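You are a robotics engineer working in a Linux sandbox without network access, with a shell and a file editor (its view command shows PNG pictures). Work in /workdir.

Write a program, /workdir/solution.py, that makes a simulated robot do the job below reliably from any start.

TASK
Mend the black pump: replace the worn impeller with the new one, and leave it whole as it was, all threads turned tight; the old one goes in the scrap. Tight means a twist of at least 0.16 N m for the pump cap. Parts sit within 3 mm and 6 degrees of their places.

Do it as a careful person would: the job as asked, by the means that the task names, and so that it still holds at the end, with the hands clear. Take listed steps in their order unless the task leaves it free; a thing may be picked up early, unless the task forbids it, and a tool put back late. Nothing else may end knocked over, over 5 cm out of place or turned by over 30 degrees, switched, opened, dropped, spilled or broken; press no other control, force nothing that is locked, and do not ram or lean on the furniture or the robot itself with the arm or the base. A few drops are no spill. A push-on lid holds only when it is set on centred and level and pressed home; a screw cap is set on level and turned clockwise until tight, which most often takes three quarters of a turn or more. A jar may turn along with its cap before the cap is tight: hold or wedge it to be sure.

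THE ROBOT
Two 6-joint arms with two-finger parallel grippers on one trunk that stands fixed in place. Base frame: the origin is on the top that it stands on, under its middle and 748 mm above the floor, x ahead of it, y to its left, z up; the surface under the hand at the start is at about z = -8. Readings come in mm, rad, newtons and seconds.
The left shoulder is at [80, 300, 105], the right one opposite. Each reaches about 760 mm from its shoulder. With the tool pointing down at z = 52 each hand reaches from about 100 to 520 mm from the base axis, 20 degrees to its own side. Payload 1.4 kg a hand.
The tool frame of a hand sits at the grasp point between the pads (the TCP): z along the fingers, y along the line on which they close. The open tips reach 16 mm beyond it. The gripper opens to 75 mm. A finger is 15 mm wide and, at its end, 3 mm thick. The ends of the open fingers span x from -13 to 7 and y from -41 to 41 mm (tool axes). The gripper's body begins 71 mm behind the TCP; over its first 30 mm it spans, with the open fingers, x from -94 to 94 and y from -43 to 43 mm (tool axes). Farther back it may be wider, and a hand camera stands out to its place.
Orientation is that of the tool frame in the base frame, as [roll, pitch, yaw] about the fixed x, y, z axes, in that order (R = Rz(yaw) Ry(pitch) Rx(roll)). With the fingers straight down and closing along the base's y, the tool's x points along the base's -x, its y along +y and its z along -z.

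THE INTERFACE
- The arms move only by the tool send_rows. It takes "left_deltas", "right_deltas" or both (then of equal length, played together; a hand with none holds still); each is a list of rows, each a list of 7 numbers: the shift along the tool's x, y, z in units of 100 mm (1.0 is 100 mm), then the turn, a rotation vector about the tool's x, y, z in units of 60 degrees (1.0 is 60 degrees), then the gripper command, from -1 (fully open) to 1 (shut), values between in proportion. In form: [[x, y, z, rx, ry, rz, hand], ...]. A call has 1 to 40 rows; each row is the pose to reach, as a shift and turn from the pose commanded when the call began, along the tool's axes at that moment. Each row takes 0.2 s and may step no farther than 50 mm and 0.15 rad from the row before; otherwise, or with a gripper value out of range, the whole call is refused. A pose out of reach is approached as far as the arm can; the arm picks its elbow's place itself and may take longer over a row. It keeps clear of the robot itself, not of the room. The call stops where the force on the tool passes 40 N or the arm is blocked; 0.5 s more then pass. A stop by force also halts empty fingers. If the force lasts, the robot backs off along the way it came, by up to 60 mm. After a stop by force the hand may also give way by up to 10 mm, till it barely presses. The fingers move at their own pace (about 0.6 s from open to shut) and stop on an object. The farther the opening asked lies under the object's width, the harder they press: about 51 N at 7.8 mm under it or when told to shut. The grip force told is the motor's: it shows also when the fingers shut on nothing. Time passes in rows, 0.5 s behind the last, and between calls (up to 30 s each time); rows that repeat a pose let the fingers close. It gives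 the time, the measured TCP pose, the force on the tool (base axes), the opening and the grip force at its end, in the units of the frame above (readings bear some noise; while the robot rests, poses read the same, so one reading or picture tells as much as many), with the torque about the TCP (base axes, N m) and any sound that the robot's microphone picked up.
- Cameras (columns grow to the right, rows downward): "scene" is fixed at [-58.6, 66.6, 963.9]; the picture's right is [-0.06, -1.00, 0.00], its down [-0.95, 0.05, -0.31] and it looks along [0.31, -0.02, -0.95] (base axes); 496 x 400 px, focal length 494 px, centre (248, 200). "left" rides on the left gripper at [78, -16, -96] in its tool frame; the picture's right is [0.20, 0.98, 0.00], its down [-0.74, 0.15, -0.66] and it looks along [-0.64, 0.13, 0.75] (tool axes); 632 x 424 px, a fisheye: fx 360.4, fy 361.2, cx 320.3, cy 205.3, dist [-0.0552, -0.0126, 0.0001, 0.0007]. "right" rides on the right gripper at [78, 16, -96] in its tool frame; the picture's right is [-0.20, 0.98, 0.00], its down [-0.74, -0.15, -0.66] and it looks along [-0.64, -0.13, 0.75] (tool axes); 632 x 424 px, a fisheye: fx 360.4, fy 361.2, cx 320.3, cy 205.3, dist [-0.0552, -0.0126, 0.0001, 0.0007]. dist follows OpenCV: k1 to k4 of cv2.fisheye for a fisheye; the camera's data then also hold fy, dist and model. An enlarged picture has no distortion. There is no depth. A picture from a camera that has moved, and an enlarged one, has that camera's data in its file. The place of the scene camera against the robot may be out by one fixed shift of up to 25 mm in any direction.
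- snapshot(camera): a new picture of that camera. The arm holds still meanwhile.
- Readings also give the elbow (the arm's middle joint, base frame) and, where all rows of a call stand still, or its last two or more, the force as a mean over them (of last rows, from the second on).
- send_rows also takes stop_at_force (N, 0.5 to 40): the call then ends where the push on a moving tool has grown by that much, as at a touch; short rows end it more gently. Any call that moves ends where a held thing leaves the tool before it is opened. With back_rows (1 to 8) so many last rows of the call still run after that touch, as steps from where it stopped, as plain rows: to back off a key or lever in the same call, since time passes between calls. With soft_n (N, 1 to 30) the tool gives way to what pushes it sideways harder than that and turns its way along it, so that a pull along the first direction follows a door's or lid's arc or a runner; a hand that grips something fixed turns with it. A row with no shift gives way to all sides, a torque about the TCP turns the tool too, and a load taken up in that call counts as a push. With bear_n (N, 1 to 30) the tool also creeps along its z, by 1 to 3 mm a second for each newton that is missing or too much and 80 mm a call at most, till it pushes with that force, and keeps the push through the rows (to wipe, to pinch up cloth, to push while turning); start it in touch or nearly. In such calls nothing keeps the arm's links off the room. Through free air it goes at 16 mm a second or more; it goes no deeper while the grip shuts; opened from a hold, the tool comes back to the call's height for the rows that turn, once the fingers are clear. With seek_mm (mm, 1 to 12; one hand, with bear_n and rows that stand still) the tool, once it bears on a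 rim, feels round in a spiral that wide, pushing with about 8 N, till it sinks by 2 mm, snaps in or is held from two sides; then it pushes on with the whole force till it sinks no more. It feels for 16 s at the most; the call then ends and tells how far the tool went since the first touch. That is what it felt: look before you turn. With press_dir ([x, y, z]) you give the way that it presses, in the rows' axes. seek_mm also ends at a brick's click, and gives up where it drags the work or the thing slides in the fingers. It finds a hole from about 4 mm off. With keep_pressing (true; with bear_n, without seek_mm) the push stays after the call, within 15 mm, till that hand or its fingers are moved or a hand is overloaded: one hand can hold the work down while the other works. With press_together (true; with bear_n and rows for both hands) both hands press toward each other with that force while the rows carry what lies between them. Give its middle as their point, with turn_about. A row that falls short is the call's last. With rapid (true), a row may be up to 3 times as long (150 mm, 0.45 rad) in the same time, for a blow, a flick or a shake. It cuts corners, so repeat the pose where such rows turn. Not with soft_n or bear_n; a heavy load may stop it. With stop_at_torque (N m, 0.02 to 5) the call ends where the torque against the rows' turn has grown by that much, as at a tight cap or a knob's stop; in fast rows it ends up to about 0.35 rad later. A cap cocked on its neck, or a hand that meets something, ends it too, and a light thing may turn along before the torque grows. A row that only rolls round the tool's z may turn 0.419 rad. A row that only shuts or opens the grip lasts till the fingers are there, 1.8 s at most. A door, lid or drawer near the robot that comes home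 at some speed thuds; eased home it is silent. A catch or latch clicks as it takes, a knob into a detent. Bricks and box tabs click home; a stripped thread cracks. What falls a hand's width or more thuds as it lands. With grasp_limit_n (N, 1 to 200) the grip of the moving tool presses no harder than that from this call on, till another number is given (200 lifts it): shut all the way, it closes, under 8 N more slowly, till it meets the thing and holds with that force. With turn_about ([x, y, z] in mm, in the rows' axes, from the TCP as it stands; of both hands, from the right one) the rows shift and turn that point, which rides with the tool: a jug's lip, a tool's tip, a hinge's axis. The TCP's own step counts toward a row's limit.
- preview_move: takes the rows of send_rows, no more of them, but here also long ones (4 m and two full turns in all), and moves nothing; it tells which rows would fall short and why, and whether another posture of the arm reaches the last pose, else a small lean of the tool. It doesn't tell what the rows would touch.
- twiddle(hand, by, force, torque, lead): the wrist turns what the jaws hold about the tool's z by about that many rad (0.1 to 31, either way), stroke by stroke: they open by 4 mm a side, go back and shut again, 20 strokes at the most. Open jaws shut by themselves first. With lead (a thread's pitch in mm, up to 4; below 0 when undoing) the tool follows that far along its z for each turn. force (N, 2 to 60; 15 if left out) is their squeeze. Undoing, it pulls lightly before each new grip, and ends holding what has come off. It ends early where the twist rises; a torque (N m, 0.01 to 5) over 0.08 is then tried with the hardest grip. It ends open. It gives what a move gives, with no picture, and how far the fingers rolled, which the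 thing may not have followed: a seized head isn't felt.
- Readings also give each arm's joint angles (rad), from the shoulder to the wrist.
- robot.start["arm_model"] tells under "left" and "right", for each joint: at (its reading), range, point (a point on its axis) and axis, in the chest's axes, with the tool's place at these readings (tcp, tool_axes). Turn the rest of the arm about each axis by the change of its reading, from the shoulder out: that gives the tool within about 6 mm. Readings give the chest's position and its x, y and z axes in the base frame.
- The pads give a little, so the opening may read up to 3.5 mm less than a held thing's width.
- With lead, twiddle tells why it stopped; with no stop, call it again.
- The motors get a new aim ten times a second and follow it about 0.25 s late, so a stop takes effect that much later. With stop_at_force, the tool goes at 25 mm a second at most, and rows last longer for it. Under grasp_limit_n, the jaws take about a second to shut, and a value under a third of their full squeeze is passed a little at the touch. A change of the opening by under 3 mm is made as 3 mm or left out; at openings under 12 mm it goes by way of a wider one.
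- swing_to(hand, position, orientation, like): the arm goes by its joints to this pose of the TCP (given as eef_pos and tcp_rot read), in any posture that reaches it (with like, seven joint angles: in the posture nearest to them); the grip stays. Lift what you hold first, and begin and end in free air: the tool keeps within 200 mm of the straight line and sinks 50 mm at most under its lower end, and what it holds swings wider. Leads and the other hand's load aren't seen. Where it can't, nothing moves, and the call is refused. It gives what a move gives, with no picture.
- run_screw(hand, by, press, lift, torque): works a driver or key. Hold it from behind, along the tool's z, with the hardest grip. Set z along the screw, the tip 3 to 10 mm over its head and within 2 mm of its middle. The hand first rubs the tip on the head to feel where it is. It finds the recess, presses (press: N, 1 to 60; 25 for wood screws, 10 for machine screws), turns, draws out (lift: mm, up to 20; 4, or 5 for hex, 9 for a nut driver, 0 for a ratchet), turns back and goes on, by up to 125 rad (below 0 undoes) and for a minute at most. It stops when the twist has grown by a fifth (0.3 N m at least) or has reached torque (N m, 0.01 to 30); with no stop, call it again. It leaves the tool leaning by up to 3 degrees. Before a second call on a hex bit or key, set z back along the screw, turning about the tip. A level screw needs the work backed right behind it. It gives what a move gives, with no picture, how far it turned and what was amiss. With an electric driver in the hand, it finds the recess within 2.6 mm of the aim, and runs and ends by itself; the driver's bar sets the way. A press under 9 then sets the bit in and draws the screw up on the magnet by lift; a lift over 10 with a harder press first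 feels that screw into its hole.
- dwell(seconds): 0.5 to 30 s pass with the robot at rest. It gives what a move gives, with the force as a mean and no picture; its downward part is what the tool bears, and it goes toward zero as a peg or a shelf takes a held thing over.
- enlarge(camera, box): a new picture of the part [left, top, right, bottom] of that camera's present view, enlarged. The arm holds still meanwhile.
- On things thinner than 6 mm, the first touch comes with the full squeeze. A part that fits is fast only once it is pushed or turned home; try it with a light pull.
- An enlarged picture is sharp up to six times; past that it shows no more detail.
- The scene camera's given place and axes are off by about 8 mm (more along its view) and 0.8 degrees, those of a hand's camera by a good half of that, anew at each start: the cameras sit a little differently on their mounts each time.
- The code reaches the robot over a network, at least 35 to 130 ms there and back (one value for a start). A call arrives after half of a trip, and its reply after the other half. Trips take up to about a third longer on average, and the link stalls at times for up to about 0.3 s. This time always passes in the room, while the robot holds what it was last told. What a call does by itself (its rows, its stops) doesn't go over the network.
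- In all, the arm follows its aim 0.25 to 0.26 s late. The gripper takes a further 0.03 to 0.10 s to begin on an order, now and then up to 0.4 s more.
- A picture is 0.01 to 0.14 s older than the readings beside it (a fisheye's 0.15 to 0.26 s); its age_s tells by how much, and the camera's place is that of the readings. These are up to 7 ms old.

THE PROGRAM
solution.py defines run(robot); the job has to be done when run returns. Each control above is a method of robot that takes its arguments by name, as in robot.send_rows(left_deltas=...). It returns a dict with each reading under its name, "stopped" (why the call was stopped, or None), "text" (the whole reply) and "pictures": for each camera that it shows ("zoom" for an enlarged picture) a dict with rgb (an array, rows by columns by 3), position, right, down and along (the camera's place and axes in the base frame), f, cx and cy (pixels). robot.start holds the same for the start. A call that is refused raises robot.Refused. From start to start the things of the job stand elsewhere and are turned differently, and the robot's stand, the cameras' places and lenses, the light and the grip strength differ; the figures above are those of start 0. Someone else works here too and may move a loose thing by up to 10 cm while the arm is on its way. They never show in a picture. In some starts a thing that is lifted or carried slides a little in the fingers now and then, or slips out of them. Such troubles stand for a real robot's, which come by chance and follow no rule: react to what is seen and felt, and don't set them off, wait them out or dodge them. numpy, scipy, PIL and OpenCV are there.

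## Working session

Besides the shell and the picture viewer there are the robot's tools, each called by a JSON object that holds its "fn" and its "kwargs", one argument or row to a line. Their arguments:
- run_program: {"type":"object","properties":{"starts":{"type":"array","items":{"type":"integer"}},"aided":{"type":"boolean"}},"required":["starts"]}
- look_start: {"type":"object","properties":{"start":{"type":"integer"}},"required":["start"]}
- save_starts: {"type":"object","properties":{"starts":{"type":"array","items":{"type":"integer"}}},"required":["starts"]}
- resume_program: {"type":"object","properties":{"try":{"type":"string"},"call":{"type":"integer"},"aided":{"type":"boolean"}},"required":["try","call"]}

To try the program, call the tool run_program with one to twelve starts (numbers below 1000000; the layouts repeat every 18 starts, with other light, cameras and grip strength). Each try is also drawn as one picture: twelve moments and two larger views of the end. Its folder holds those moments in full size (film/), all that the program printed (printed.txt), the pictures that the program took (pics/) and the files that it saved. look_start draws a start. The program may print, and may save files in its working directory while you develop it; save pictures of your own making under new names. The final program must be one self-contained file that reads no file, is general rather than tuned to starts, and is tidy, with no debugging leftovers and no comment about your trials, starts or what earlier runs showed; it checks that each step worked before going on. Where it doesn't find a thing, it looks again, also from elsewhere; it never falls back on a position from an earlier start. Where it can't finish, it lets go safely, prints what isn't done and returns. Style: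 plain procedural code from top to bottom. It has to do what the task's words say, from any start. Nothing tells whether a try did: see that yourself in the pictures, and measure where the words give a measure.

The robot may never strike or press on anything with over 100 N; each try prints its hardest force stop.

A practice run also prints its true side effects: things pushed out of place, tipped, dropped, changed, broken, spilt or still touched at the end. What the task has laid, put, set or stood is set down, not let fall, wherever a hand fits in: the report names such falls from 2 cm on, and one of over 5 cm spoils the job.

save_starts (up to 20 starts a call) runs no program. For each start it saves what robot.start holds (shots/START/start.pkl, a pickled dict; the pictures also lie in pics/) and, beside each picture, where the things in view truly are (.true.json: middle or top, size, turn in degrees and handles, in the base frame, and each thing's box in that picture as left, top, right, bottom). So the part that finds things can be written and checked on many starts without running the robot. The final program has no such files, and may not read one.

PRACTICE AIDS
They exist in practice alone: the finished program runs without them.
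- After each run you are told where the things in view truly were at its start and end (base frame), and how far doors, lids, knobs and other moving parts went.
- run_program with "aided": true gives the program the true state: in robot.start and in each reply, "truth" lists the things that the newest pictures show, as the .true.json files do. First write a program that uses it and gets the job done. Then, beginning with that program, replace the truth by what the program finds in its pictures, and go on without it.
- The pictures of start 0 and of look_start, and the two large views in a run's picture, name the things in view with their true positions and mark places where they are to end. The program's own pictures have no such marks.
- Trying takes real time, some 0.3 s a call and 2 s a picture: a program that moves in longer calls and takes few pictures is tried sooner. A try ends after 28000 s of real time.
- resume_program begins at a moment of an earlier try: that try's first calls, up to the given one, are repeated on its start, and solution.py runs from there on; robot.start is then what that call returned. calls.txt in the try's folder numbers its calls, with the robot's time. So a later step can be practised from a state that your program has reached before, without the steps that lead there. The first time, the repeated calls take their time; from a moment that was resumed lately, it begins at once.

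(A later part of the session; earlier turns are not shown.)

```bash
cd /workdir && cmp solution.py bak/final_084.py && echo same && wc -l solution.py && ls runs | tail -15 && cat runs/084_start155/printed.txt
```

```text
same
1931 solution.py
081_start71
082_start71
083_start71
084_start148
084_start149
084_start150
084_start151
084_start152
084_start153
084_start154
084_start155
084_start156
084_start157
084_start158
084_start159
Setback: neither hand can get at the new impeller
Setback: the left hand cannot get at the new impeller
Setback: the left arm has fallen short of its goal
Setback: neither hand can get at the new impeller
Setback: the cap is not where it was
The pump is mended.
```

View /workdir/runs/084_start155/film.png

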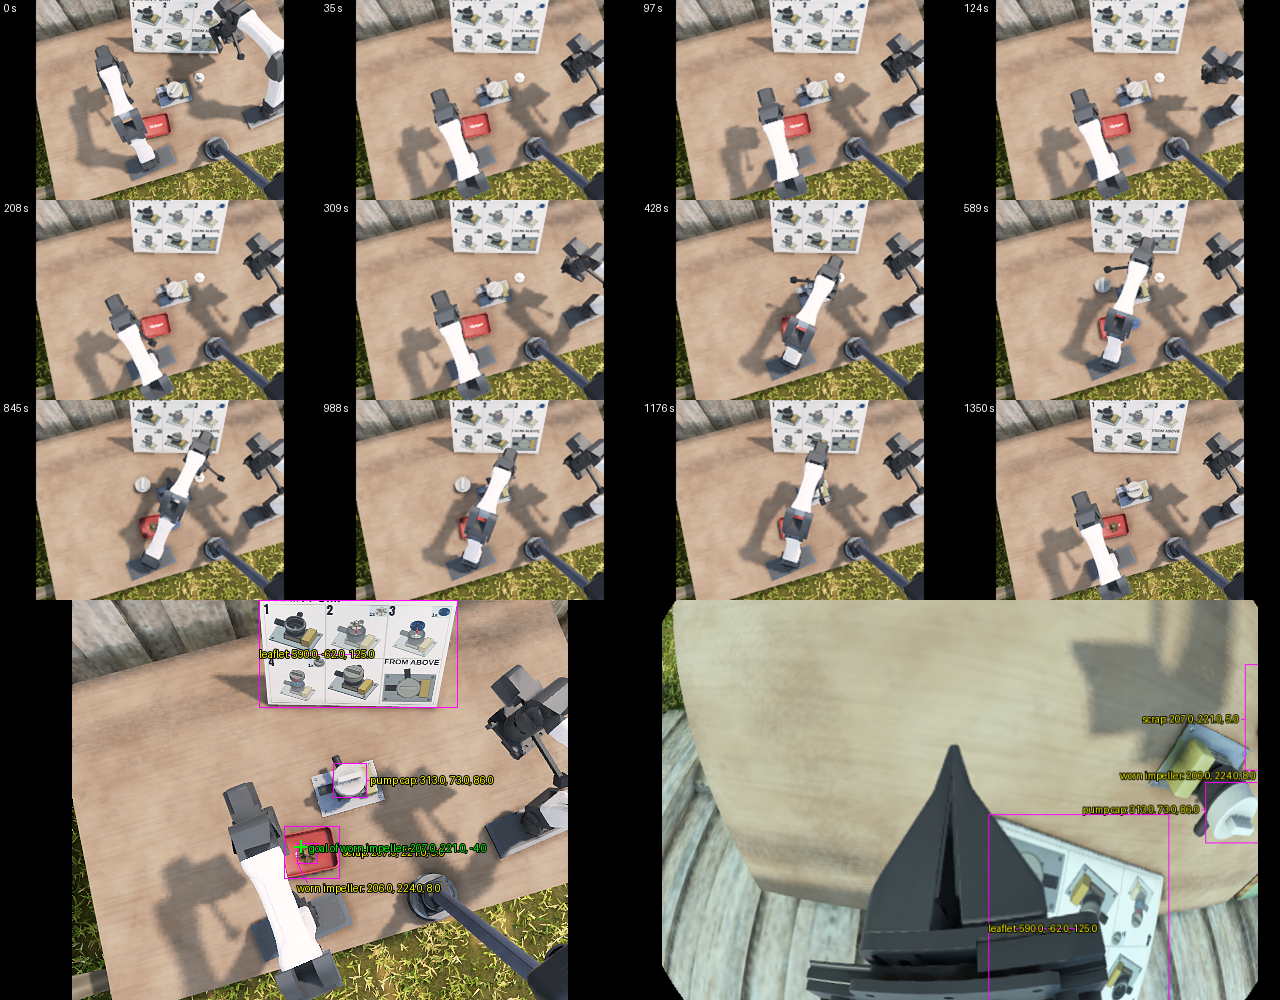

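```bash
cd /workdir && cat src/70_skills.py
```

```text
# ---------------------------------------------------------------- measuring from close by

def sight_pump(cell, arm, spread=(6, 4)):
    """Measures the pump, and with it all that is seated in it; after a weak match it is sought afresh."""
    view, pump, others = look(arm, PUMP_BOX), cell.pump, in_the_way(arm)
    matches = [locate(view, pump.shape, pump.pose, spread, steps(0.005 * spread[0], 0.05), 0.03, others)]
    if matches[0][1] < 0.55:
        matches.append(locate(view, pump.shape, cell.surveyed, (14, 8), steps(0.1, 0.05), 0.03, others))
    pose, share = max(matches, key=lambda found: found[1])
    if share < 0.35:
        raise Setback("the pump does not show")
    pump.pose = pose
    for thing in cell.things:
        if thing.seat:
            thing.pose = compose(pose, thing.seat)
    return view


def sight(cell, arm, thing, spread):
    """Measures a thing under the hand; what sits on the pump's axis is measured by the pump."""
    if thing.seat and not thing.seat[0][:2].any():
        sight_pump(cell, arm, (min(spread[0], 10), 5))
        return
    box, least_share = (PUMP_BOX, 0.52) if thing is cell.tray else (PART_BOX, 0.4)
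    view, rough = suited_to(thing, look(arm, box)), spread[0] > 6
    turns = steps(thing.period / 2 if rough else min(0.08, thing.period), 0.08)
    others = [(cell.pump.shape, cell.pump.pose)] + in_the_way(arm)
    pose, share = locate(view, thing.shape, thing.pose, spread, turns, 0.12 if rough and thing.grip else 0.04, others)
    if share < least_share:
        thing.lost = True
        raise Setback(f"the {thing.name} is not where it was")
    thing.pose = pose


def check_hold(arm):
    """Measures how the held thing sits between the fingers."""
    view, thing = look(arm, PART_BOX), arm.held
    pose, share = locate(view, thing.shape, held_pose(arm), (5, 5), steps(min(0.15, thing.period), 0.075), 0.15)
    if share > 0.4:
        arm.hold = compose(inverse(tool_pose(arm)), pose)


# ---------------------------------------------------------------- taking and setting down

PAD = np.array([-1.5, 0.0, 10.0])
LEANS = sorted(steps(1.5, 0.11), key=abs)


def grip_pose(thing, yaw, lean=0.0, short=0.0):
    """The tool pose that holds a thing where it is, or stands some way short of that."""
    grip, axis = thing.grip, thing.pose[1][:, 2]
    axes = turn_between(UP, grip.facing * axis) @ about_z(yaw) @ turn([0, -lean, 0]) @ POINTING_DOWN
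    level = grip.level + 3 * abs(lean) * (grip is thing.top)
    return thing.pose[0] + level * axis - axes @ (PAD + [0, grip.side, short]), axes


def easiest(cell, arm, options, floor, ignore=()):
    """Of (cost, tool pose, ...) options, the cheapest that the arm reaches with room around it; else None."""
    ranked = []
    for cost, pose, *rest in options:
        heights = hand_points(arm, [pose])[:, 2] - floor
        q = posture_for(arm, pose) if heights[:len(HAND_BODY)].min() > 14 and (arm.held or heights.min() > 2) else None
        if q is None or np.any(q != keep_within_limits(arm, q, 0.1)):
            continue
        beyond = pose[0] + about_z(bearing(arm, pose[0])) @ [12, 0, 15]
        gap = clearances(cell, arm, [pose], ignore).min()
        if gap > 2 and solve_joints(arm, (beyond, pose[1]), q) is not None:
            ranked.append((cost + 0.3 * abs(q[5]) + 0.1 * max(0, SAFE_GAP - gap), q, (pose, *rest)))
    ranked.sort(key=lambda entry: entry[0])
    return next((option for _, q, option in ranked[:25] if can_take_posture(arm, q)), None)


def choose_grip(cell, arm, thing, most_lean=1.6):
    """The yaw and the least lean of the hand with which to take a thing; None if this arm cannot."""
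    direction, floor = bearing(arm, thing.pose[0]), points_of(thing.shape, thing.pose)[:, 2].min()
    if thing.grip is cell.cap.top:
        yaws = heading(thing.pose[1]) + np.array([0, np.pi])
    else:
        yaws = direction + steps(3.0, 0.25)
    for lean in [lean for lean in LEANS if abs(lean) <= most_lean]:
        options = [(0, grip_pose(thing, yaw, lean), yaw, lean) for yaw in yaws]
        choice = easiest(cell, arm, options, min(floor, cell.table + 20), [thing, cell.pump] if thing.seat else [thing])
        if choice:
            return choice[1:]
    return None


def close_on(arm, thing):
    """Shuts the fingers, which centres the thing between them."""
    relax(arm)
    position, axes = compose(inverse(tool_pose(arm)), thing.pose)
    grip, gap = thing.grip, set_opening(arm, 0)
    if not max(1.0, grip.width - 6) < gap < grip.width + 6:
        thing.lost = True
        set_opening(arm, grip.opening)
        raise Setback(f"the fingers have missed the {thing.name}")
    position[1] = grip.side - grip.level * axes[1, 2]
    arm.held, arm.hold = thing, (position, axes)


def lift_clear(cell, arm):
    thing = arm.held
    height = RIM + 20 - points_of(thing.shape, thing.seat)[:, 2].min() if thing.seat else 30
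    set_seat(cell, thing, None)
    rise(arm, height, 4)
    check_hold(arm)


def grasp(cell, arm, thing):
    """Closes in on a thing by sight and grips it."""
    set_opening(arm, thing.grip.opening)
    for short, spread in ((55, (36, 12)), (30, None)):
        stance = choose_grip(cell, arm, thing)
        if stance is None:
            raise Setback(f"the {arm.side} hand cannot get at the {thing.name}")
        travel(cell, arm, grip_pose(thing, *stance, short))
        if spread:
            sight(cell, arm, thing, spread)
    settle(arm, grip_pose(thing, *stance, 18), 1.5)
    sight(cell, arm, thing, (5, 4))
    settle(arm, grip_pose(thing, *stance, 12), 1.2)
    move_straight(arm, grip_pose(thing, *stance), 2.0)
    settle(arm, grip_pose(thing, *stance), 1.5, 4)
    close_on(arm, thing)


def let_go(arm, distance):
    relax(arm)
    thing = arm.held
    thing.pose, thing.lost = held_pose(arm), False
    thing.left_at = thing.pose[0]
    set_opening(arm, thing.grip.opening)
    rise(arm, distance, 5, way=-tool_pose(arm)[1][:, 2])


def choose_landing(cell, arm, spots, ignore=()):
    """The tool pose that stands the held thing on one of some spots, tilted no more than need be."""
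    for tilt in np.arange(0, 0.7, 0.11):
        options = []
        for rank, spot in enumerate(spots):
            lean = turn(about_z(bearing(arm, spot)) @ [0, -tilt, 0])
            poses = [(spot + UP * arm.held.radius * np.sin(tilt), lean @ about_z(yaw)) for yaw in steps(np.pi, 0.25)]
            options += [(0.5 * rank, compose(pose, inverse(arm.hold))) for pose in poses]
        choice = easiest(cell, arm, options, cell.table, ignore)
        if choice:
            return choice[0]
    raise Setback(f"the {arm.side} hand finds nowhere to set the {arm.held.name} down")


def set_down(cell, arm, pose):
    """Lowers the held thing until the tool lags behind its aim, which tells that it stands, and lets go."""
    travel(cell, arm, (pose[0] + 40 * UP, pose[1]))
    settle(arm, (pose[0] + 12 * UP, pose[1]), 3, 2)
    for depth in range(-4, 36, 5):
        move_straight(arm, (pose[0] - depth * UP, pose[1]), 2.5, free=False)
        if depth > 0 and tool_pose(arm)[0][2] - pose[0][2] + depth > 5:
            let_go(arm, 40)
            return
    raise Setback(f"nothing bears the {arm.held.name} where it was to stand")


def amid_things(cell, points):
    """Whether points lie within what stands on the table, seen along its sides, and so are sure to be on it."""
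    leaflet = cell.leaflet.pose
    known = [np.r_[arm.base, 0] for arm in cell.arms] + cell.landmarks
    known += [leaflet[0] + leaflet[1] @ (x, -96, 0) for x in (-210, 210)]
    sides = heading(leaflet[1]) + grid_of(np.arange(4) * np.pi / 2, (-0.25, 0, 0.25)).sum(1)
    outward = np.array([np.cos(sides), np.sin(sides), 0 * sides])
    return np.all(points @ outward < np.max(np.array(known) @ outward, axis=0) - 30, axis=1)


def free_spots(cell, arms, thing):
    """Bare places on the table that all the given arms reach with ease, the best first.

    The strip between the arms is kept for things that pass from one to the other.
    """
    spots = grid_of(np.arange(145.0, 480, 15), np.arange(-645.0, 650, 15), [cell.table])
    around = obstacles(cell, arms[0]) + [parking_bay(other_arm(cell, arm)) for arm in arms[1:]]
    gap = np.min([distance_to(*obstacle, spots + lift * UP) - 0.5 * lift
                  for obstacle in around for lift in (0, 100, 200)], axis=0)
    radii = np.array([np.linalg.norm(spots[:, :2] - arm.base, axis=1) for arm in arms])
    strain = 3 * np.maximum(0, np.abs(radii - 290) - 60) + 10 * np.maximum(0, radii - 410)
    from_pump, amid = np.linalg.norm(spots - cell.pump.pose[0], axis=1), amid_things(cell, spots)
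    in_strip = (np.abs(spots[:, 1]) < 110) & (len(arms) == 1)
    cost = (5 * np.maximum(0, 105 - gap) + strain.sum(0) + 3 * np.maximum(0, 200 - spots[:, 0])
            + 0.5 * from_pump + 300 * in_strip + 600 * ~amid)
    usable = (gap > thing.radius + 10) & (amid | (from_pump < 150))
    chosen = []
    for spot in spots[usable][np.argsort(cost[usable])]:
        if len(chosen) < 4 and all(np.linalg.norm(spot - other) > 40 for other in chosen):
            chosen.append(spot)
    return chosen


def put_aside(cell, arm, taker=None):
    """Stands the held thing on the table, within reach of the arm that is to take it next."""
    arms = [arm, taker] if taker and taker is not arm else [arm]
    set_down(cell, arm, choose_landing(cell, arm, free_spots(cell, arms, arm.held)))


def held_squarely(arm):
    position, axes = inverse(arm.hold)
    pad = position + axes @ PAD
    return axes[2, 2] < -np.cos(0.14) and np.linalg.norm(pad[:2]) < 5 and pad[2] < arm.held.top.level + 4.5


def turn_over(cell, giver):
    """Holds out a thing that was taken from its underside, and has the other hand take it by its top."""
    thing, taker = giver.held, other_arm(cell, giver)
    toward = turn_between(UP, unit(np.r_[taker.base - giver.base, 0]))
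    meeting = np.r_[(giver.base + taker.base) / 2 + (190, 0), cell.table + 280]
    options = [(0, compose((meeting, toward @ about_z(spin)), inverse(giver.hold))) for spin in steps(3.0, 0.25)]
    choice = easiest(cell, giver, options, cell.table)
    if choice is None:
        raise Setback(f"the {giver.side} hand cannot hold out the {thing.name}")
    park(cell, taker)
    travel(cell, giver, choice[0])
    try:
        thing.pose, thing.grip, giver.held = held_pose(giver), thing.top, None
        grasp(cell, taker, thing)
    finally:
        thing.grip, giver.held = thing.under, thing
    let_go(giver, 50)
    thing.grip = thing.top
    park(cell, giver)
    check_hold(taker)


def pick_up(cell, favourite, thing):
    """Lifts a thing with the favourite hand if that can take it about straight, else with the hand that can."""
    find(cell, thing)
    first = arm_for(cell, thing, favourite)
    second = other_arm(cell, first)
    thing.grip = thing.top if tilt_of(thing.pose[1]) < 1.1 else thing.under
    for arm, most_lean in [(first, 0.25), (second, 0.0), (first, 0.7), (second, 0.7), (first, 1.6), (second, 1.6)]:
        park(cell, other_arm(cell, arm))
        if choose_grip(cell, arm, thing, most_lean):
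            grasp(cell, arm, thing)
            lift_clear(cell, arm)
            return
    thing.lost = True
    raise Setback(f"neither hand can get at the {thing.name}")


def fetch(cell, taker, thing, squarely):
    """Gets a thing into an arm's hand, top up; to sit squarely there it may have to be set down and taken again."""
    for _ in range(8):
        arm = next((arm for arm in cell.arms if arm.held), None)
        if arm is None:
            pick_up(cell, cell.worker if thing.seat else taker, thing)
        elif thing.grip is thing.under:
            turn_over(cell, arm)
        elif arm is taker and (held_squarely(arm) or not squarely):
            return
        else:
            put_aside(cell, arm, taker)
    raise Setback(f"the {thing.name} will not sit well in the fingers")
```

```bash
cd /workdir && cat src/80_job.py
```

```text
# ---------------------------------------------------------------- work at the pump

# How far the wrist rolls to either side.
STROKE_END = 1.6
# The reading (N m) of a tight cap: the 0.16 asked for, plus what the joints' friction may add.
TIGHT = 0.7
# Where to aim (x, y, yaw) at each try to bring a part into its seat.
AIMS = [(0, 0, 0), (0, 0, 0), (0.8, 0, 0.03), (-0.4, 0.7, -0.03), (-0.4, -0.7, 0), (0, 0, 0),
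        (-1.3, 0, 0.05), (0.7, -1.1, -0.05), (0.7, 1.1, 0), (0, 0, 0)]


def in_pump(cell, arm):
    """Pose of the held thing in the pump's frame."""
    return compose(inverse(cell.pump.pose), held_pose(arm))


def height_in_pump(cell, arm):
    return in_pump(cell, arm)[0][2]


def tool_for(cell, arm, x, y, height, yaw):
    """The tool pose that puts the held thing there in the pump's frame."""
    return compose(compose(cell.pump.pose, upright(x, y, height, yaw)), inverse(arm.hold))


def survey_pump(cell, arm):
    """Looks at the pump from three sides, which also shows by how much the arm's joints read wrong."""
    pump, sightings = cell.pump, []
    for roll in (0, 1.2, -1.2):
        travel(cell, arm, hand_pose(arm, pump.pose[0] + (150 if sightings else 160) * UP, roll))
        view = look(arm, PUMP_BOX)
        spread, turns = ((12, 6), steps(0.08, 0.08)) if sightings else ((45, 16), steps(0.24, 0.08))
        pose, share = locate(view, pump.shape, pump.pose, spread, turns)
        pose, share = locate(view, pump.shape, pose, (5, 5))
        if share < 0.48:
            pump.lost = True
            raise Setback("the pump is not where it seemed to be")
        sightings.append((joints_of(arm) - arm.offsets, compose(inverse(tool_pose(arm)), pose)))
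        pump.pose = calibrate_joints(arm, sightings)
    cell.surveyed, cell.table = pump.pose, pump.pose[0][2]
    seated = compose(pose, upright(0, 0, CAP_SEAT))
    cap, _ = locate(view, cell.cap.shape, seated, (1, 1), np.arange(0, np.pi, 0.06), 0.005)
    set_seat(cell, cell.cap, upright(0, 0, CAP_SEAT, heading(pose[1].T @ cap[1])))
    set_seat(cell, cell.strainer, upright(0, 0, STRAINER_SEAT))
    set_seat(cell, cell.worn, upright(0, 0, IMPELLER_SEAT))


def sight_cap(cell, arm):
    """Measures how high and how turned the cap sits on the pump."""
    cap, view = cell.cap, sight_pump(cell, arm)
    pose, share = locate(view, cap.shape, cap.pose, (1, 4), steps(0.36, 0.06), 0.005)
    if share < 0.45:
        cap.lost = True
        raise Setback("the cap is not on the pump as it was")
    position, axes = compose(inverse(cell.pump.pose), pose)
    set_seat(cell, cap, upright(0, 0, position[2], heading(axes)))


def grip_cap(cell, arm, way):
    """Grips the cap on the pump so that the wrist has room to turn it that way (1 undoes, -1 tightens)."""
    cap, direction = cell.cap, bearing(arm, cell.pump.pose[0])
    yaw = direction - 0.25 * way + wrap(heading(cap.pose[1]) - direction + 0.25 * way, np.pi)
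    set_opening(arm, cap.top.opening)
    travel(cell, arm, grip_pose(cap, yaw, short=24))
    settle(arm, grip_pose(cap, yaw, short=24), 2, 3)
    sight_cap(cell, arm)
    yaw += wrap(heading(cap.pose[1]) - yaw, np.pi)
    settle(arm, grip_pose(cap, yaw), 1.5, 3)
    close_on(arm, cap)


def stroke(cell, arm, way, push):
    """Tool poses that turn the held cap along its thread as far as the wrist goes."""
    position, axes = in_pump(cell, arm)
    roll = wrap(heading(tool_pose(arm)[1] @ POINTING_DOWN) - bearing(arm, cell.pump.pose[0]))
    angles = way * np.arange(0.1, STROKE_END - way * roll + 0.1, 0.1)
    height, yaw = position[2] - push, heading(axes)
    return [tool_for(cell, arm, 0, 0, height + angle * THREAD_LEAD, yaw + angle) for angle in angles]


def release_cap(cell, arm):
    position, axes = in_pump(cell, arm)
    let_go(arm, 25)
    set_seat(cell, cell.cap, upright(0, 0, position[2], heading(axes)))


def comes_off(arm):
    before = tool_pose(arm)[0][2]
    rise(arm, 12, 4, free=False)
    return tool_pose(arm)[0][2] - before > 4.5


def unscrew_cap(cell, arm):
    for _ in range(12):
        grip_cap(cell, arm, 1)
        follow_poses(arm, stroke(cell, arm, 1, 0), free=False)
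        if comes_off(arm):
            lift_clear(cell, arm)
            return
        release_cap(cell, arm)
    raise Setback("the cap does not come off")


def turn_tight(cell, arm):
    """One clockwise stroke in small steps; tells whether the twist rose to that of a tight cap."""
    for pose in stroke(cell, arm, -1, 4):
        follow_poses(arm, [pose], free=False)
        if reading(arm, "wrist_torque")[2] > TIGHT:
            return True
    return False


def tighten_cap(cell, arm):
    cap = cell.cap
    for _ in range(10):
        if arm.held is not cap:
            grip_cap(cell, arm, -1)
        tight = turn_tight(cell, arm)
        release_cap(cell, arm)
        if tight:
            sight_cap(cell, arm)
            if cap.seat[0][2] < CAP_SEAT + 2:
                return
            break
    unscrew_cap(cell, arm)
    raise Setback("the cap has not run down its thread")


def line_up(cell, arm, height, aim=(0, 0, 0), within=0.8):
    """Brings the held thing over the pump's axis by sight and turns it to fit."""
    yaw = heading(in_pump(cell, arm)[1])
    if arm.held.period:
        yaw += aim[2] - wrap(yaw, arm.held.period)
    for _ in range(3):
        sight_pump(cell, arm)
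        pose = tool_for(cell, arm, aim[0], aim[1], height, yaw)
        if np.linalg.norm(pose_error(arm, pose)) < 1.3 * within:
            break
        settle(arm, pose, within)


def hover_over_pump(cell, arm):
    """Brings the held thing over the pump, turned as it belongs there."""
    thing = arm.held
    yaws = np.arange(0, 6, thing.period or np.pi / 2)
    options = [(0.5 * bool(yaw), tool_for(cell, arm, 0, 0, RIM - thing.top.level, yaw), yaw) for yaw in yaws]
    choice = easiest(cell, arm, options, cell.table, [t for t in cell.things if t.seat or t is cell.pump])
    if choice is None:
        raise Setback(f"the hand cannot bring the {thing.name} to the pump")
    travel(cell, arm, tool_for(cell, arm, 0, 0, RIM + 18, choice[1]))
    check_hold(arm)
    if not held_squarely(arm):
        raise Setback(f"the {thing.name} has slid in the fingers")
    line_up(cell, arm, RIM + 8, within=1.5)


def wiggle(cell, arm, height, radius):
    """Circles and twists the held thing under a light push."""
    yaw = heading(in_pump(cell, arm)[1])
    yaw -= wrap(yaw, cell.new.period)
    angles = np.arange(1, 17) * np.pi / 4
    sways = radius * np.c_[np.cos(angles), np.sin(angles), 0.04 * np.sin(1.5 * angles)]
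    follow_poses(arm, [tool_for(cell, arm, x, y, height, yaw + twist) for x, y, twist in sways], free=False)


def lower_into_pump(cell, arm, edge):
    """Lowers the held thing until it has sunk past the edge, at that height, on which it may catch."""
    hover_over_pump(cell, arm)
    for height in np.arange(RIM - 6, edge + 6, -10):
        rise(arm, height - height_in_pump(cell, arm), 1.5)
        line_up(cell, arm, height, within=1.3)
    rise(arm, edge + 3.5 - height_in_pump(cell, arm), 1.5)
    for count, aim in enumerate(AIMS):
        line_up(cell, arm, edge + 3.5, aim)
        rise(arm, edge - 5 - height_in_pump(cell, arm), 1.5, free=False)
        press(arm, 9)
        if height_in_pump(cell, arm) > edge - 2 and arm.held is cell.new and count:
            wiggle(cell, arm, edge - 4.5, 1.2 + 0.15 * count)
            press(arm, 9)
        if height_in_pump(cell, arm) < edge - 2:
            return
        relax(arm)
        rise(arm, 4, 2)
    raise Setback(f"the {arm.held.name} does not go into its seat")


def check_seated(cell, arm, thing, seat):
    """Looks whether a part that was let go in the pump lies level at the height of its seat."""
    set_seat(cell, thing, upright(0, 0, seat, heading(cell.pump.pose[1].T @ thing.pose[1])))
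    view = sight_pump(cell, arm)
    others = [(cell.pump.shape, cell.pump.pose)]
    pose, share = locate(view, thing.shape, thing.pose, (1, 8), steps(min(0.08, thing.period), 0.08), 0.03, others)
    found = compose(inverse(cell.pump.pose), pose)
    if share < 0.3 or abs(found[0][2] - seat) > 2.5 or found[1][2, 2] < np.cos(0.09):
        set_seat(cell, thing, found)
        thing.lost = share < 0.3
        raise Setback(f"the {thing.name} does not lie in its seat")


# ---------------------------------------------------------------- the job

def look_around(cell):
    for arm in cell.arms:
        if arm.mount is None:
            calibrate_camera(cell, arm)
    if cell.pump.lost or not cell.cap.seat:
        cell.pump.pose, cell.pump.lost = None, True
        find(cell, cell.pump)
        cell.worker, cell.helper = sorted(cell.arms, key=lambda arm: np.linalg.norm(cell.pump.pose[0][:2] - arm.base))
        park(cell, cell.helper)
        survey_pump(cell, cell.worker)
    find(cell, cell.leaflet, cell.tray, cell.new)
    cell.landmarks = [thing.pose[0] for thing in (cell.pump, cell.tray, cell.new)]


def take_off(cell, thing):
    """Takes a part out of the pump and stands it on the table."""
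    find(cell, thing)
    if thing is cell.cap and on_thread(thing):
        unscrew_cap(cell, cell.worker)
    fetch(cell, cell.worker, thing, squarely=False)
    put_aside(cell, cell.worker)


def in_tray(cell):
    points = points_of(cell.worn.shape, compose(inverse(cell.tray.pose), cell.worn.pose))
    return np.all(np.abs(points[:, :2]) < (64, 49)) and points[:, 2].min() < 20


def scrap_worn_impeller(cell):
    tray = cell.tray
    find(cell, tray, cell.worn)
    arm = arm_for(cell, tray, cell.worker)
    if not arm.held and in_tray(cell):
        return
    fetch(cell, arm, cell.worn, squarely=False)
    travel(cell, arm, hand_pose(arm, tray.pose[0] + 110 * UP))
    sight(cell, arm, tray, (30, 6))
    places = sorted(grid_of((0, -18, 18), (0, -7, 7), [4.0]), key=np.linalg.norm)
    spots = [tray.pose[0] + tray.pose[1] @ place for place in places]
    set_down(cell, arm, choose_landing(cell, arm, spots, ignore=[tray]))
    sight(cell, arm, cell.worn, (10, 8))
    sight(cell, arm, tray, (6, 4))
    if not in_tray(cell):
        raise Setback("the worn impeller does not lie in the tray")


def fit_new_impeller(cell):
    arm = cell.worker
    fetch(cell, arm, cell.new, squarely=True)
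    lower_into_pump(cell, arm, SHAFT_TOP)
    press(arm, 22)
    if height_in_pump(cell, arm) > IMPELLER_SEAT + 0.5:
        press(arm, 31)
    let_go(arm, 45)
    check_seated(cell, arm, cell.new, IMPELLER_SEAT)


def fit_strainer(cell):
    arm = cell.worker
    fetch(cell, arm, cell.strainer, squarely=True)
    lower_into_pump(cell, arm, RIM - 0.5)
    press(arm, 12)
    let_go(arm, 30)
    check_seated(cell, arm, cell.strainer, STRAINER_SEAT)


def fit_cap(cell):
    arm, cap = cell.worker, cell.cap
    find(cell, cap)
    if not on_thread(cap):
        fetch(cell, arm, cap, squarely=True)
        lower_into_pump(cell, arm, RIM + 0.7)
        relax(arm)
        set_seat(cell, cap, in_pump(cell, arm))
    tighten_cap(cell, arm)


def withdraw(cell):
    for arm in cell.arms:
        park(cell, arm)


def back_off(cell):
    """After a setback, frees each hand from what it touches."""
    for arm in cell.arms:
        relax(arm)
        if arm.held and arm.held.seat:
            release_cap(cell, arm)
        top = RIM + 20 + (arm.held.top.level + 10 if arm.held else 50)
        if tool_pose(arm)[0][2] < cell.table + top - 10:
            rise(arm, min(60, cell.table + top - tool_pose(arm)[0][2]), 4)


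def persist(cell, step, *things):
    """Does a step, trying again after setbacks; tells whether it got done."""
    setbacks = 0
    while setbacks < 10:
        try:
            if setbacks:
                back_off(cell)
            step(cell, *things)
            return True
        except (Setback, cell.robot.Refused) as setback:
            print("Setback:", setback)
            setbacks += 5 if isinstance(setback, NotFound) else 1
    return False


def give_up(cell):
    back_off(cell)
    for arm in cell.arms:
        if arm.held:
            put_aside(cell, arm)
    withdraw(cell)


def run(robot):
    cell = make_cell(robot)
    plan = [("find the pump and its parts", look_around),
            ("take the cap off", take_off, cell.cap),
            ("take the strainer out", take_off, cell.strainer),
            ("put the worn impeller in the scrap", scrap_worn_impeller),
            ("fit the new impeller", fit_new_impeller),
            ("put the strainer back", fit_strainer),
            ("screw the cap on tight", fit_cap),
            ("draw the hands clear", withdraw)]
    for number, (_, *step) in enumerate(plan):
        if not persist(cell, *step):
            persist(cell, give_up)
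            print("Not done:", "; ".join(words for words, *_ in plan[number:]))
            return
    print("The pump is mended.")
```

```bash
cd /workdir && cat src/55_routes.py src/60_hand.py
```

```text
# ---------------------------------------------------------------- keeping clear

SAFE_GAP = 22.0
HAND_BODY = np.vstack([grid_of(np.linspace(-94, 100, 8), (-43, -15, 15, 43), (-71, -115)),
                       grid_of((-90, -44, 10), (-45, 0, 45), (-160, -220))])
HAND_SOLIDS = [("box", np.eye(3), HAND_BODY.min(0), HAND_BODY.max(0))]


def distance_to(solids, pose, points):
    local, distances = (points - pose[0]) @ pose[1], []
    for kind, *solid in solids:
        if kind == "box":
            frame, low, high = solid
            beyond = np.maximum(low - local @ frame, local @ frame - high)
        else:
            axis, centre, low, high, radius, _ = solid
            along, across = (local - centre)[:, axis], np.linalg.norm(np.delete(local - centre, axis, 1), axis=1)
            beyond = np.c_[np.maximum(low - along, along - high), across - radius]
        distances.append(np.linalg.norm(np.maximum(beyond, 0), axis=1))
    return np.min(distances, axis=0)


def hand_points(arm, poses):
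    """Points on the hand and on what it holds, at some tool poses."""
    local = [HAND_BODY] + [finger_corners(arm.opening, sign).reshape(-1, 3) for sign in (1, -1)]
    if arm.held:
        local.append(points_of(arm.held.shape, arm.hold)[::12])
    return np.vstack([np.vstack(local) @ axes.T + position for position, axes in poses])


def other_arm(cell, arm):
    return cell.helper if arm is cell.worker else cell.worker


def arm_for(cell, thing, favourite):
    """The favourite arm, unless a thing lies well over on the other one's side."""
    return min(cell.arms, key=lambda arm: np.linalg.norm(thing.pose[0][:2] - arm.base) - 140 * (arm is favourite))


def parking_place(arm):
    """Drawn in along the way that the arm stood at first, which is known to be free."""
    return np.r_[arm.base, 165] + about_z(arm.home) @ [150, 0, 0]


def parking_bay(arm):
    """The room around a parked hand. The other hand stays out of it, or its wrist would be caught underneath."""
    solids = [("box", np.eye(3), np.array([-150.0, -95, -20]), np.array([150.0, 95, 250]))]
    return solids, upright(*parking_place(arm), arm.home)


def obstacles(cell, arm, ignore=()):
    """Solids and poses of all that this arm's hand has to keep clear of."""
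    skipped = [arm.held, *ignore] + [t for t in cell.things if t.lost and t.grip]
    things = [t for t in cell.things if t.pose and all(t is not s for s in skipped)]
    other = other_arm(cell, arm)
    return [(t.shape.solids, t.pose) for t in things] + [(HAND_SOLIDS, tool_pose(other)), parking_bay(other)]


def clearances(cell, arm, poses, ignore=()):
    """The smallest gap between the hand and each of the things around it, over some tool poses."""
    points = hand_points(arm, poses)
    return np.array([distance_to(*obstacle, points).min() for obstacle in obstacles(cell, arm, ignore)])


def hand_pose(arm, position, roll=0.0):
    """Fingers down, rolled from the arm's own direction."""
    return np.array(position, float), about_z(bearing(arm, position) + roll) @ POINTING_DOWN


def lean_to_reach(arm, pose):
    """Joint angles for a pose, leaning the hand outward as little as is needed; None if no lean helps."""
    axis = about_z(bearing(arm, pose[0])) @ [0, -1, 0]
    postures = (posture_for(arm, (pose[0], turn(axis * lean) @ pose[1])) for lean in np.arange(0, 0.9, 0.06))
    return next((q for q in postures if q is not None), None)


def passes_own_body(arm, path):
    rows = rows_for(arm, path[::-1][::len(path) // 40 + 1][::-1])
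    return "every row is in reach" in arm.robot.preview_move(**rows)["text"]


def joint_path(stops):
    return [q for a, b in zip(stops, stops[1:])
            for q in np.linspace(a, b, int(np.max(np.abs(b - a) / [0.08, 0.08, 0.09, 0.1, 0.1, 0.12])) + 2)[1:]]


def can_take_posture(arm, q):
    return passes_own_body(arm, [q]) or passes_own_body(arm, joint_path([joints_of(arm), q]))


def route_stop(arm, q, height, radius):
    """The posture q, raised to a height and, unless that is None, moved in or out to a radius."""
    position, axes = forward(arm, q)[0]
    if position[2] >= height and radius is None:
        return q
    place = arm.base + unit(position[:2] - arm.base) * radius if radius else position[:2]
    return lean_to_reach(arm, (np.r_[place, max(position[2], height)], axes))


def routes(cell, arm, start, goal):
    """Joint paths, the lowest first, that swing at the smaller radius of their ends if they can."""
    ends = [forward(arm, q)[0][0] for q in (start, goal)]
    if np.linalg.norm(ends[0] - ends[1]) < 70:
        yield joint_path([start, goal])
    inner = max(150, min(np.linalg.norm(end[:2] - arm.base) for end in ends))
    for radius in (inner, 220, None):
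        corners = (start, None), (start, radius), (goal, radius), (goal, None)
        for height in cell.table + np.array([70, 100, 135, 165, 195]):
            stops = [route_stop(arm, q, height, r) for q, r in corners]
            if all(q is not None for q in stops):
                yield joint_path([start, *stops, goal])


def travel(cell, arm, pose):
    """Takes the hand to a pose by a route that keeps clear of everything known."""
    start, goal = joints_of(arm), lean_to_reach(arm, pose)
    if goal is None:
        raise Setback(f"the {arm.side} arm cannot reach far enough")
    room = clearances(cell, arm, [forward(arm, q)[0] for q in (start, goal)]) - 3
    for gaps in (np.minimum(SAFE_GAP, room), np.minimum(8, room - 3)):
        for path in routes(cell, arm, start, goal):
            if all(clearances(cell, arm, [forward(arm, q)[0] for q in path]) >= gaps) and passes_own_body(arm, path):
                follow(arm, path)
                if np.linalg.norm(pose_error(arm, forward(arm, goal)[0])) > 25:
                    raise Setback(f"the {arm.side} arm has fallen short of its goal")
                return
    raise Setback(f"no clear way for the {arm.side} arm")


def park(cell, arm, roll=0.0):
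    pose = hand_pose(arm, parking_place(arm), roll)
    if np.linalg.norm(pose_error(arm, pose)) > 15:
        travel(cell, arm, pose)


# ---------------------------------------------------------------- looking with a hand

PUMP_BOX, PART_BOX = [130, 0, 510, 255], [200, 0, 460, 230]


def take_picture(robot, camera, box):
    reply = robot.enlarge(camera=camera, box=box) if box else robot.snapshot(camera=camera)
    return make_view(next(iter(reply["pictures"].values())))


def calibrate_camera(cell, arm):
    """Finds how the hand's camera really sits, from the outline of the fingers against the table."""
    best, inward = 0.0, -np.sign(arm.base[1])
    for roll in (0, 0.8 * inward, -0.6 * inward):
        park(cell, arm, roll)
        sights = []
        for opening in (75, 40):
            set_opening(arm, opening)
            arm.reading = arm.robot.dwell(seconds=0.5)
            sights.append((take_picture(arm.robot, arm.side, FINGER_BOX), finger_shape(reading(arm, "finger_gap"))))
        fingers, share = locate_fingers(sights, read_pose(arm))
        if share > best:
            best, arm.mount = share, compose(inverse(fingers), read_pose(arm))
        if best > 0.68:
            break


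def look(arm, box):
    """A picture from the hand, taken once the arm is at rest, since pictures lag behind the readings."""
    arm.reading = arm.robot.dwell(seconds=0.5)
    check_fingers(arm)
    view, tool = take_picture(arm.robot, arm.side, box), tool_pose(arm)
    view.pose = compose(compose(tool, arm.mount or upright(0, 0, 0)), compose(inverse(read_pose(arm)), view.pose))
    block_fingers(view, tool, reading(arm, "finger_gap"))
    return view


def calibrate_joints(arm, sightings):
    """Finds the joint offsets with which several sightings of a fixed, upright thing agree.

    A sighting is the read joint angles and the thing's pose in the tool frame.
    """
    def misfit(x):
        seen = [compose(forward(arm, q + x[4:])[0], pose) for q, pose in sightings]
        errors = [np.r_[p + RIM * axes[:, 2] - x[:3], 90 * turn_vector(axes @ about_z(-x[3]))] for p, axes in seen]
        return np.concatenate([*errors, x[4:] * [60, 50, 35, 14, 14, 10]])

    first = compose(forward(arm, sightings[0][0])[0], sightings[0][1])
    guess = np.r_[first[0] + RIM * UP, heading(first[1]), np.zeros(6)]
    x = least_squares(misfit, guess, loss="soft_l1", x_scale=[1] * 3 + [0.01] * 7).x
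    arm.aim, arm.offsets = arm.aim + x[4:] - arm.offsets, x[4:]
    return upright(x[0], x[1], x[2] - RIM, x[3])
```

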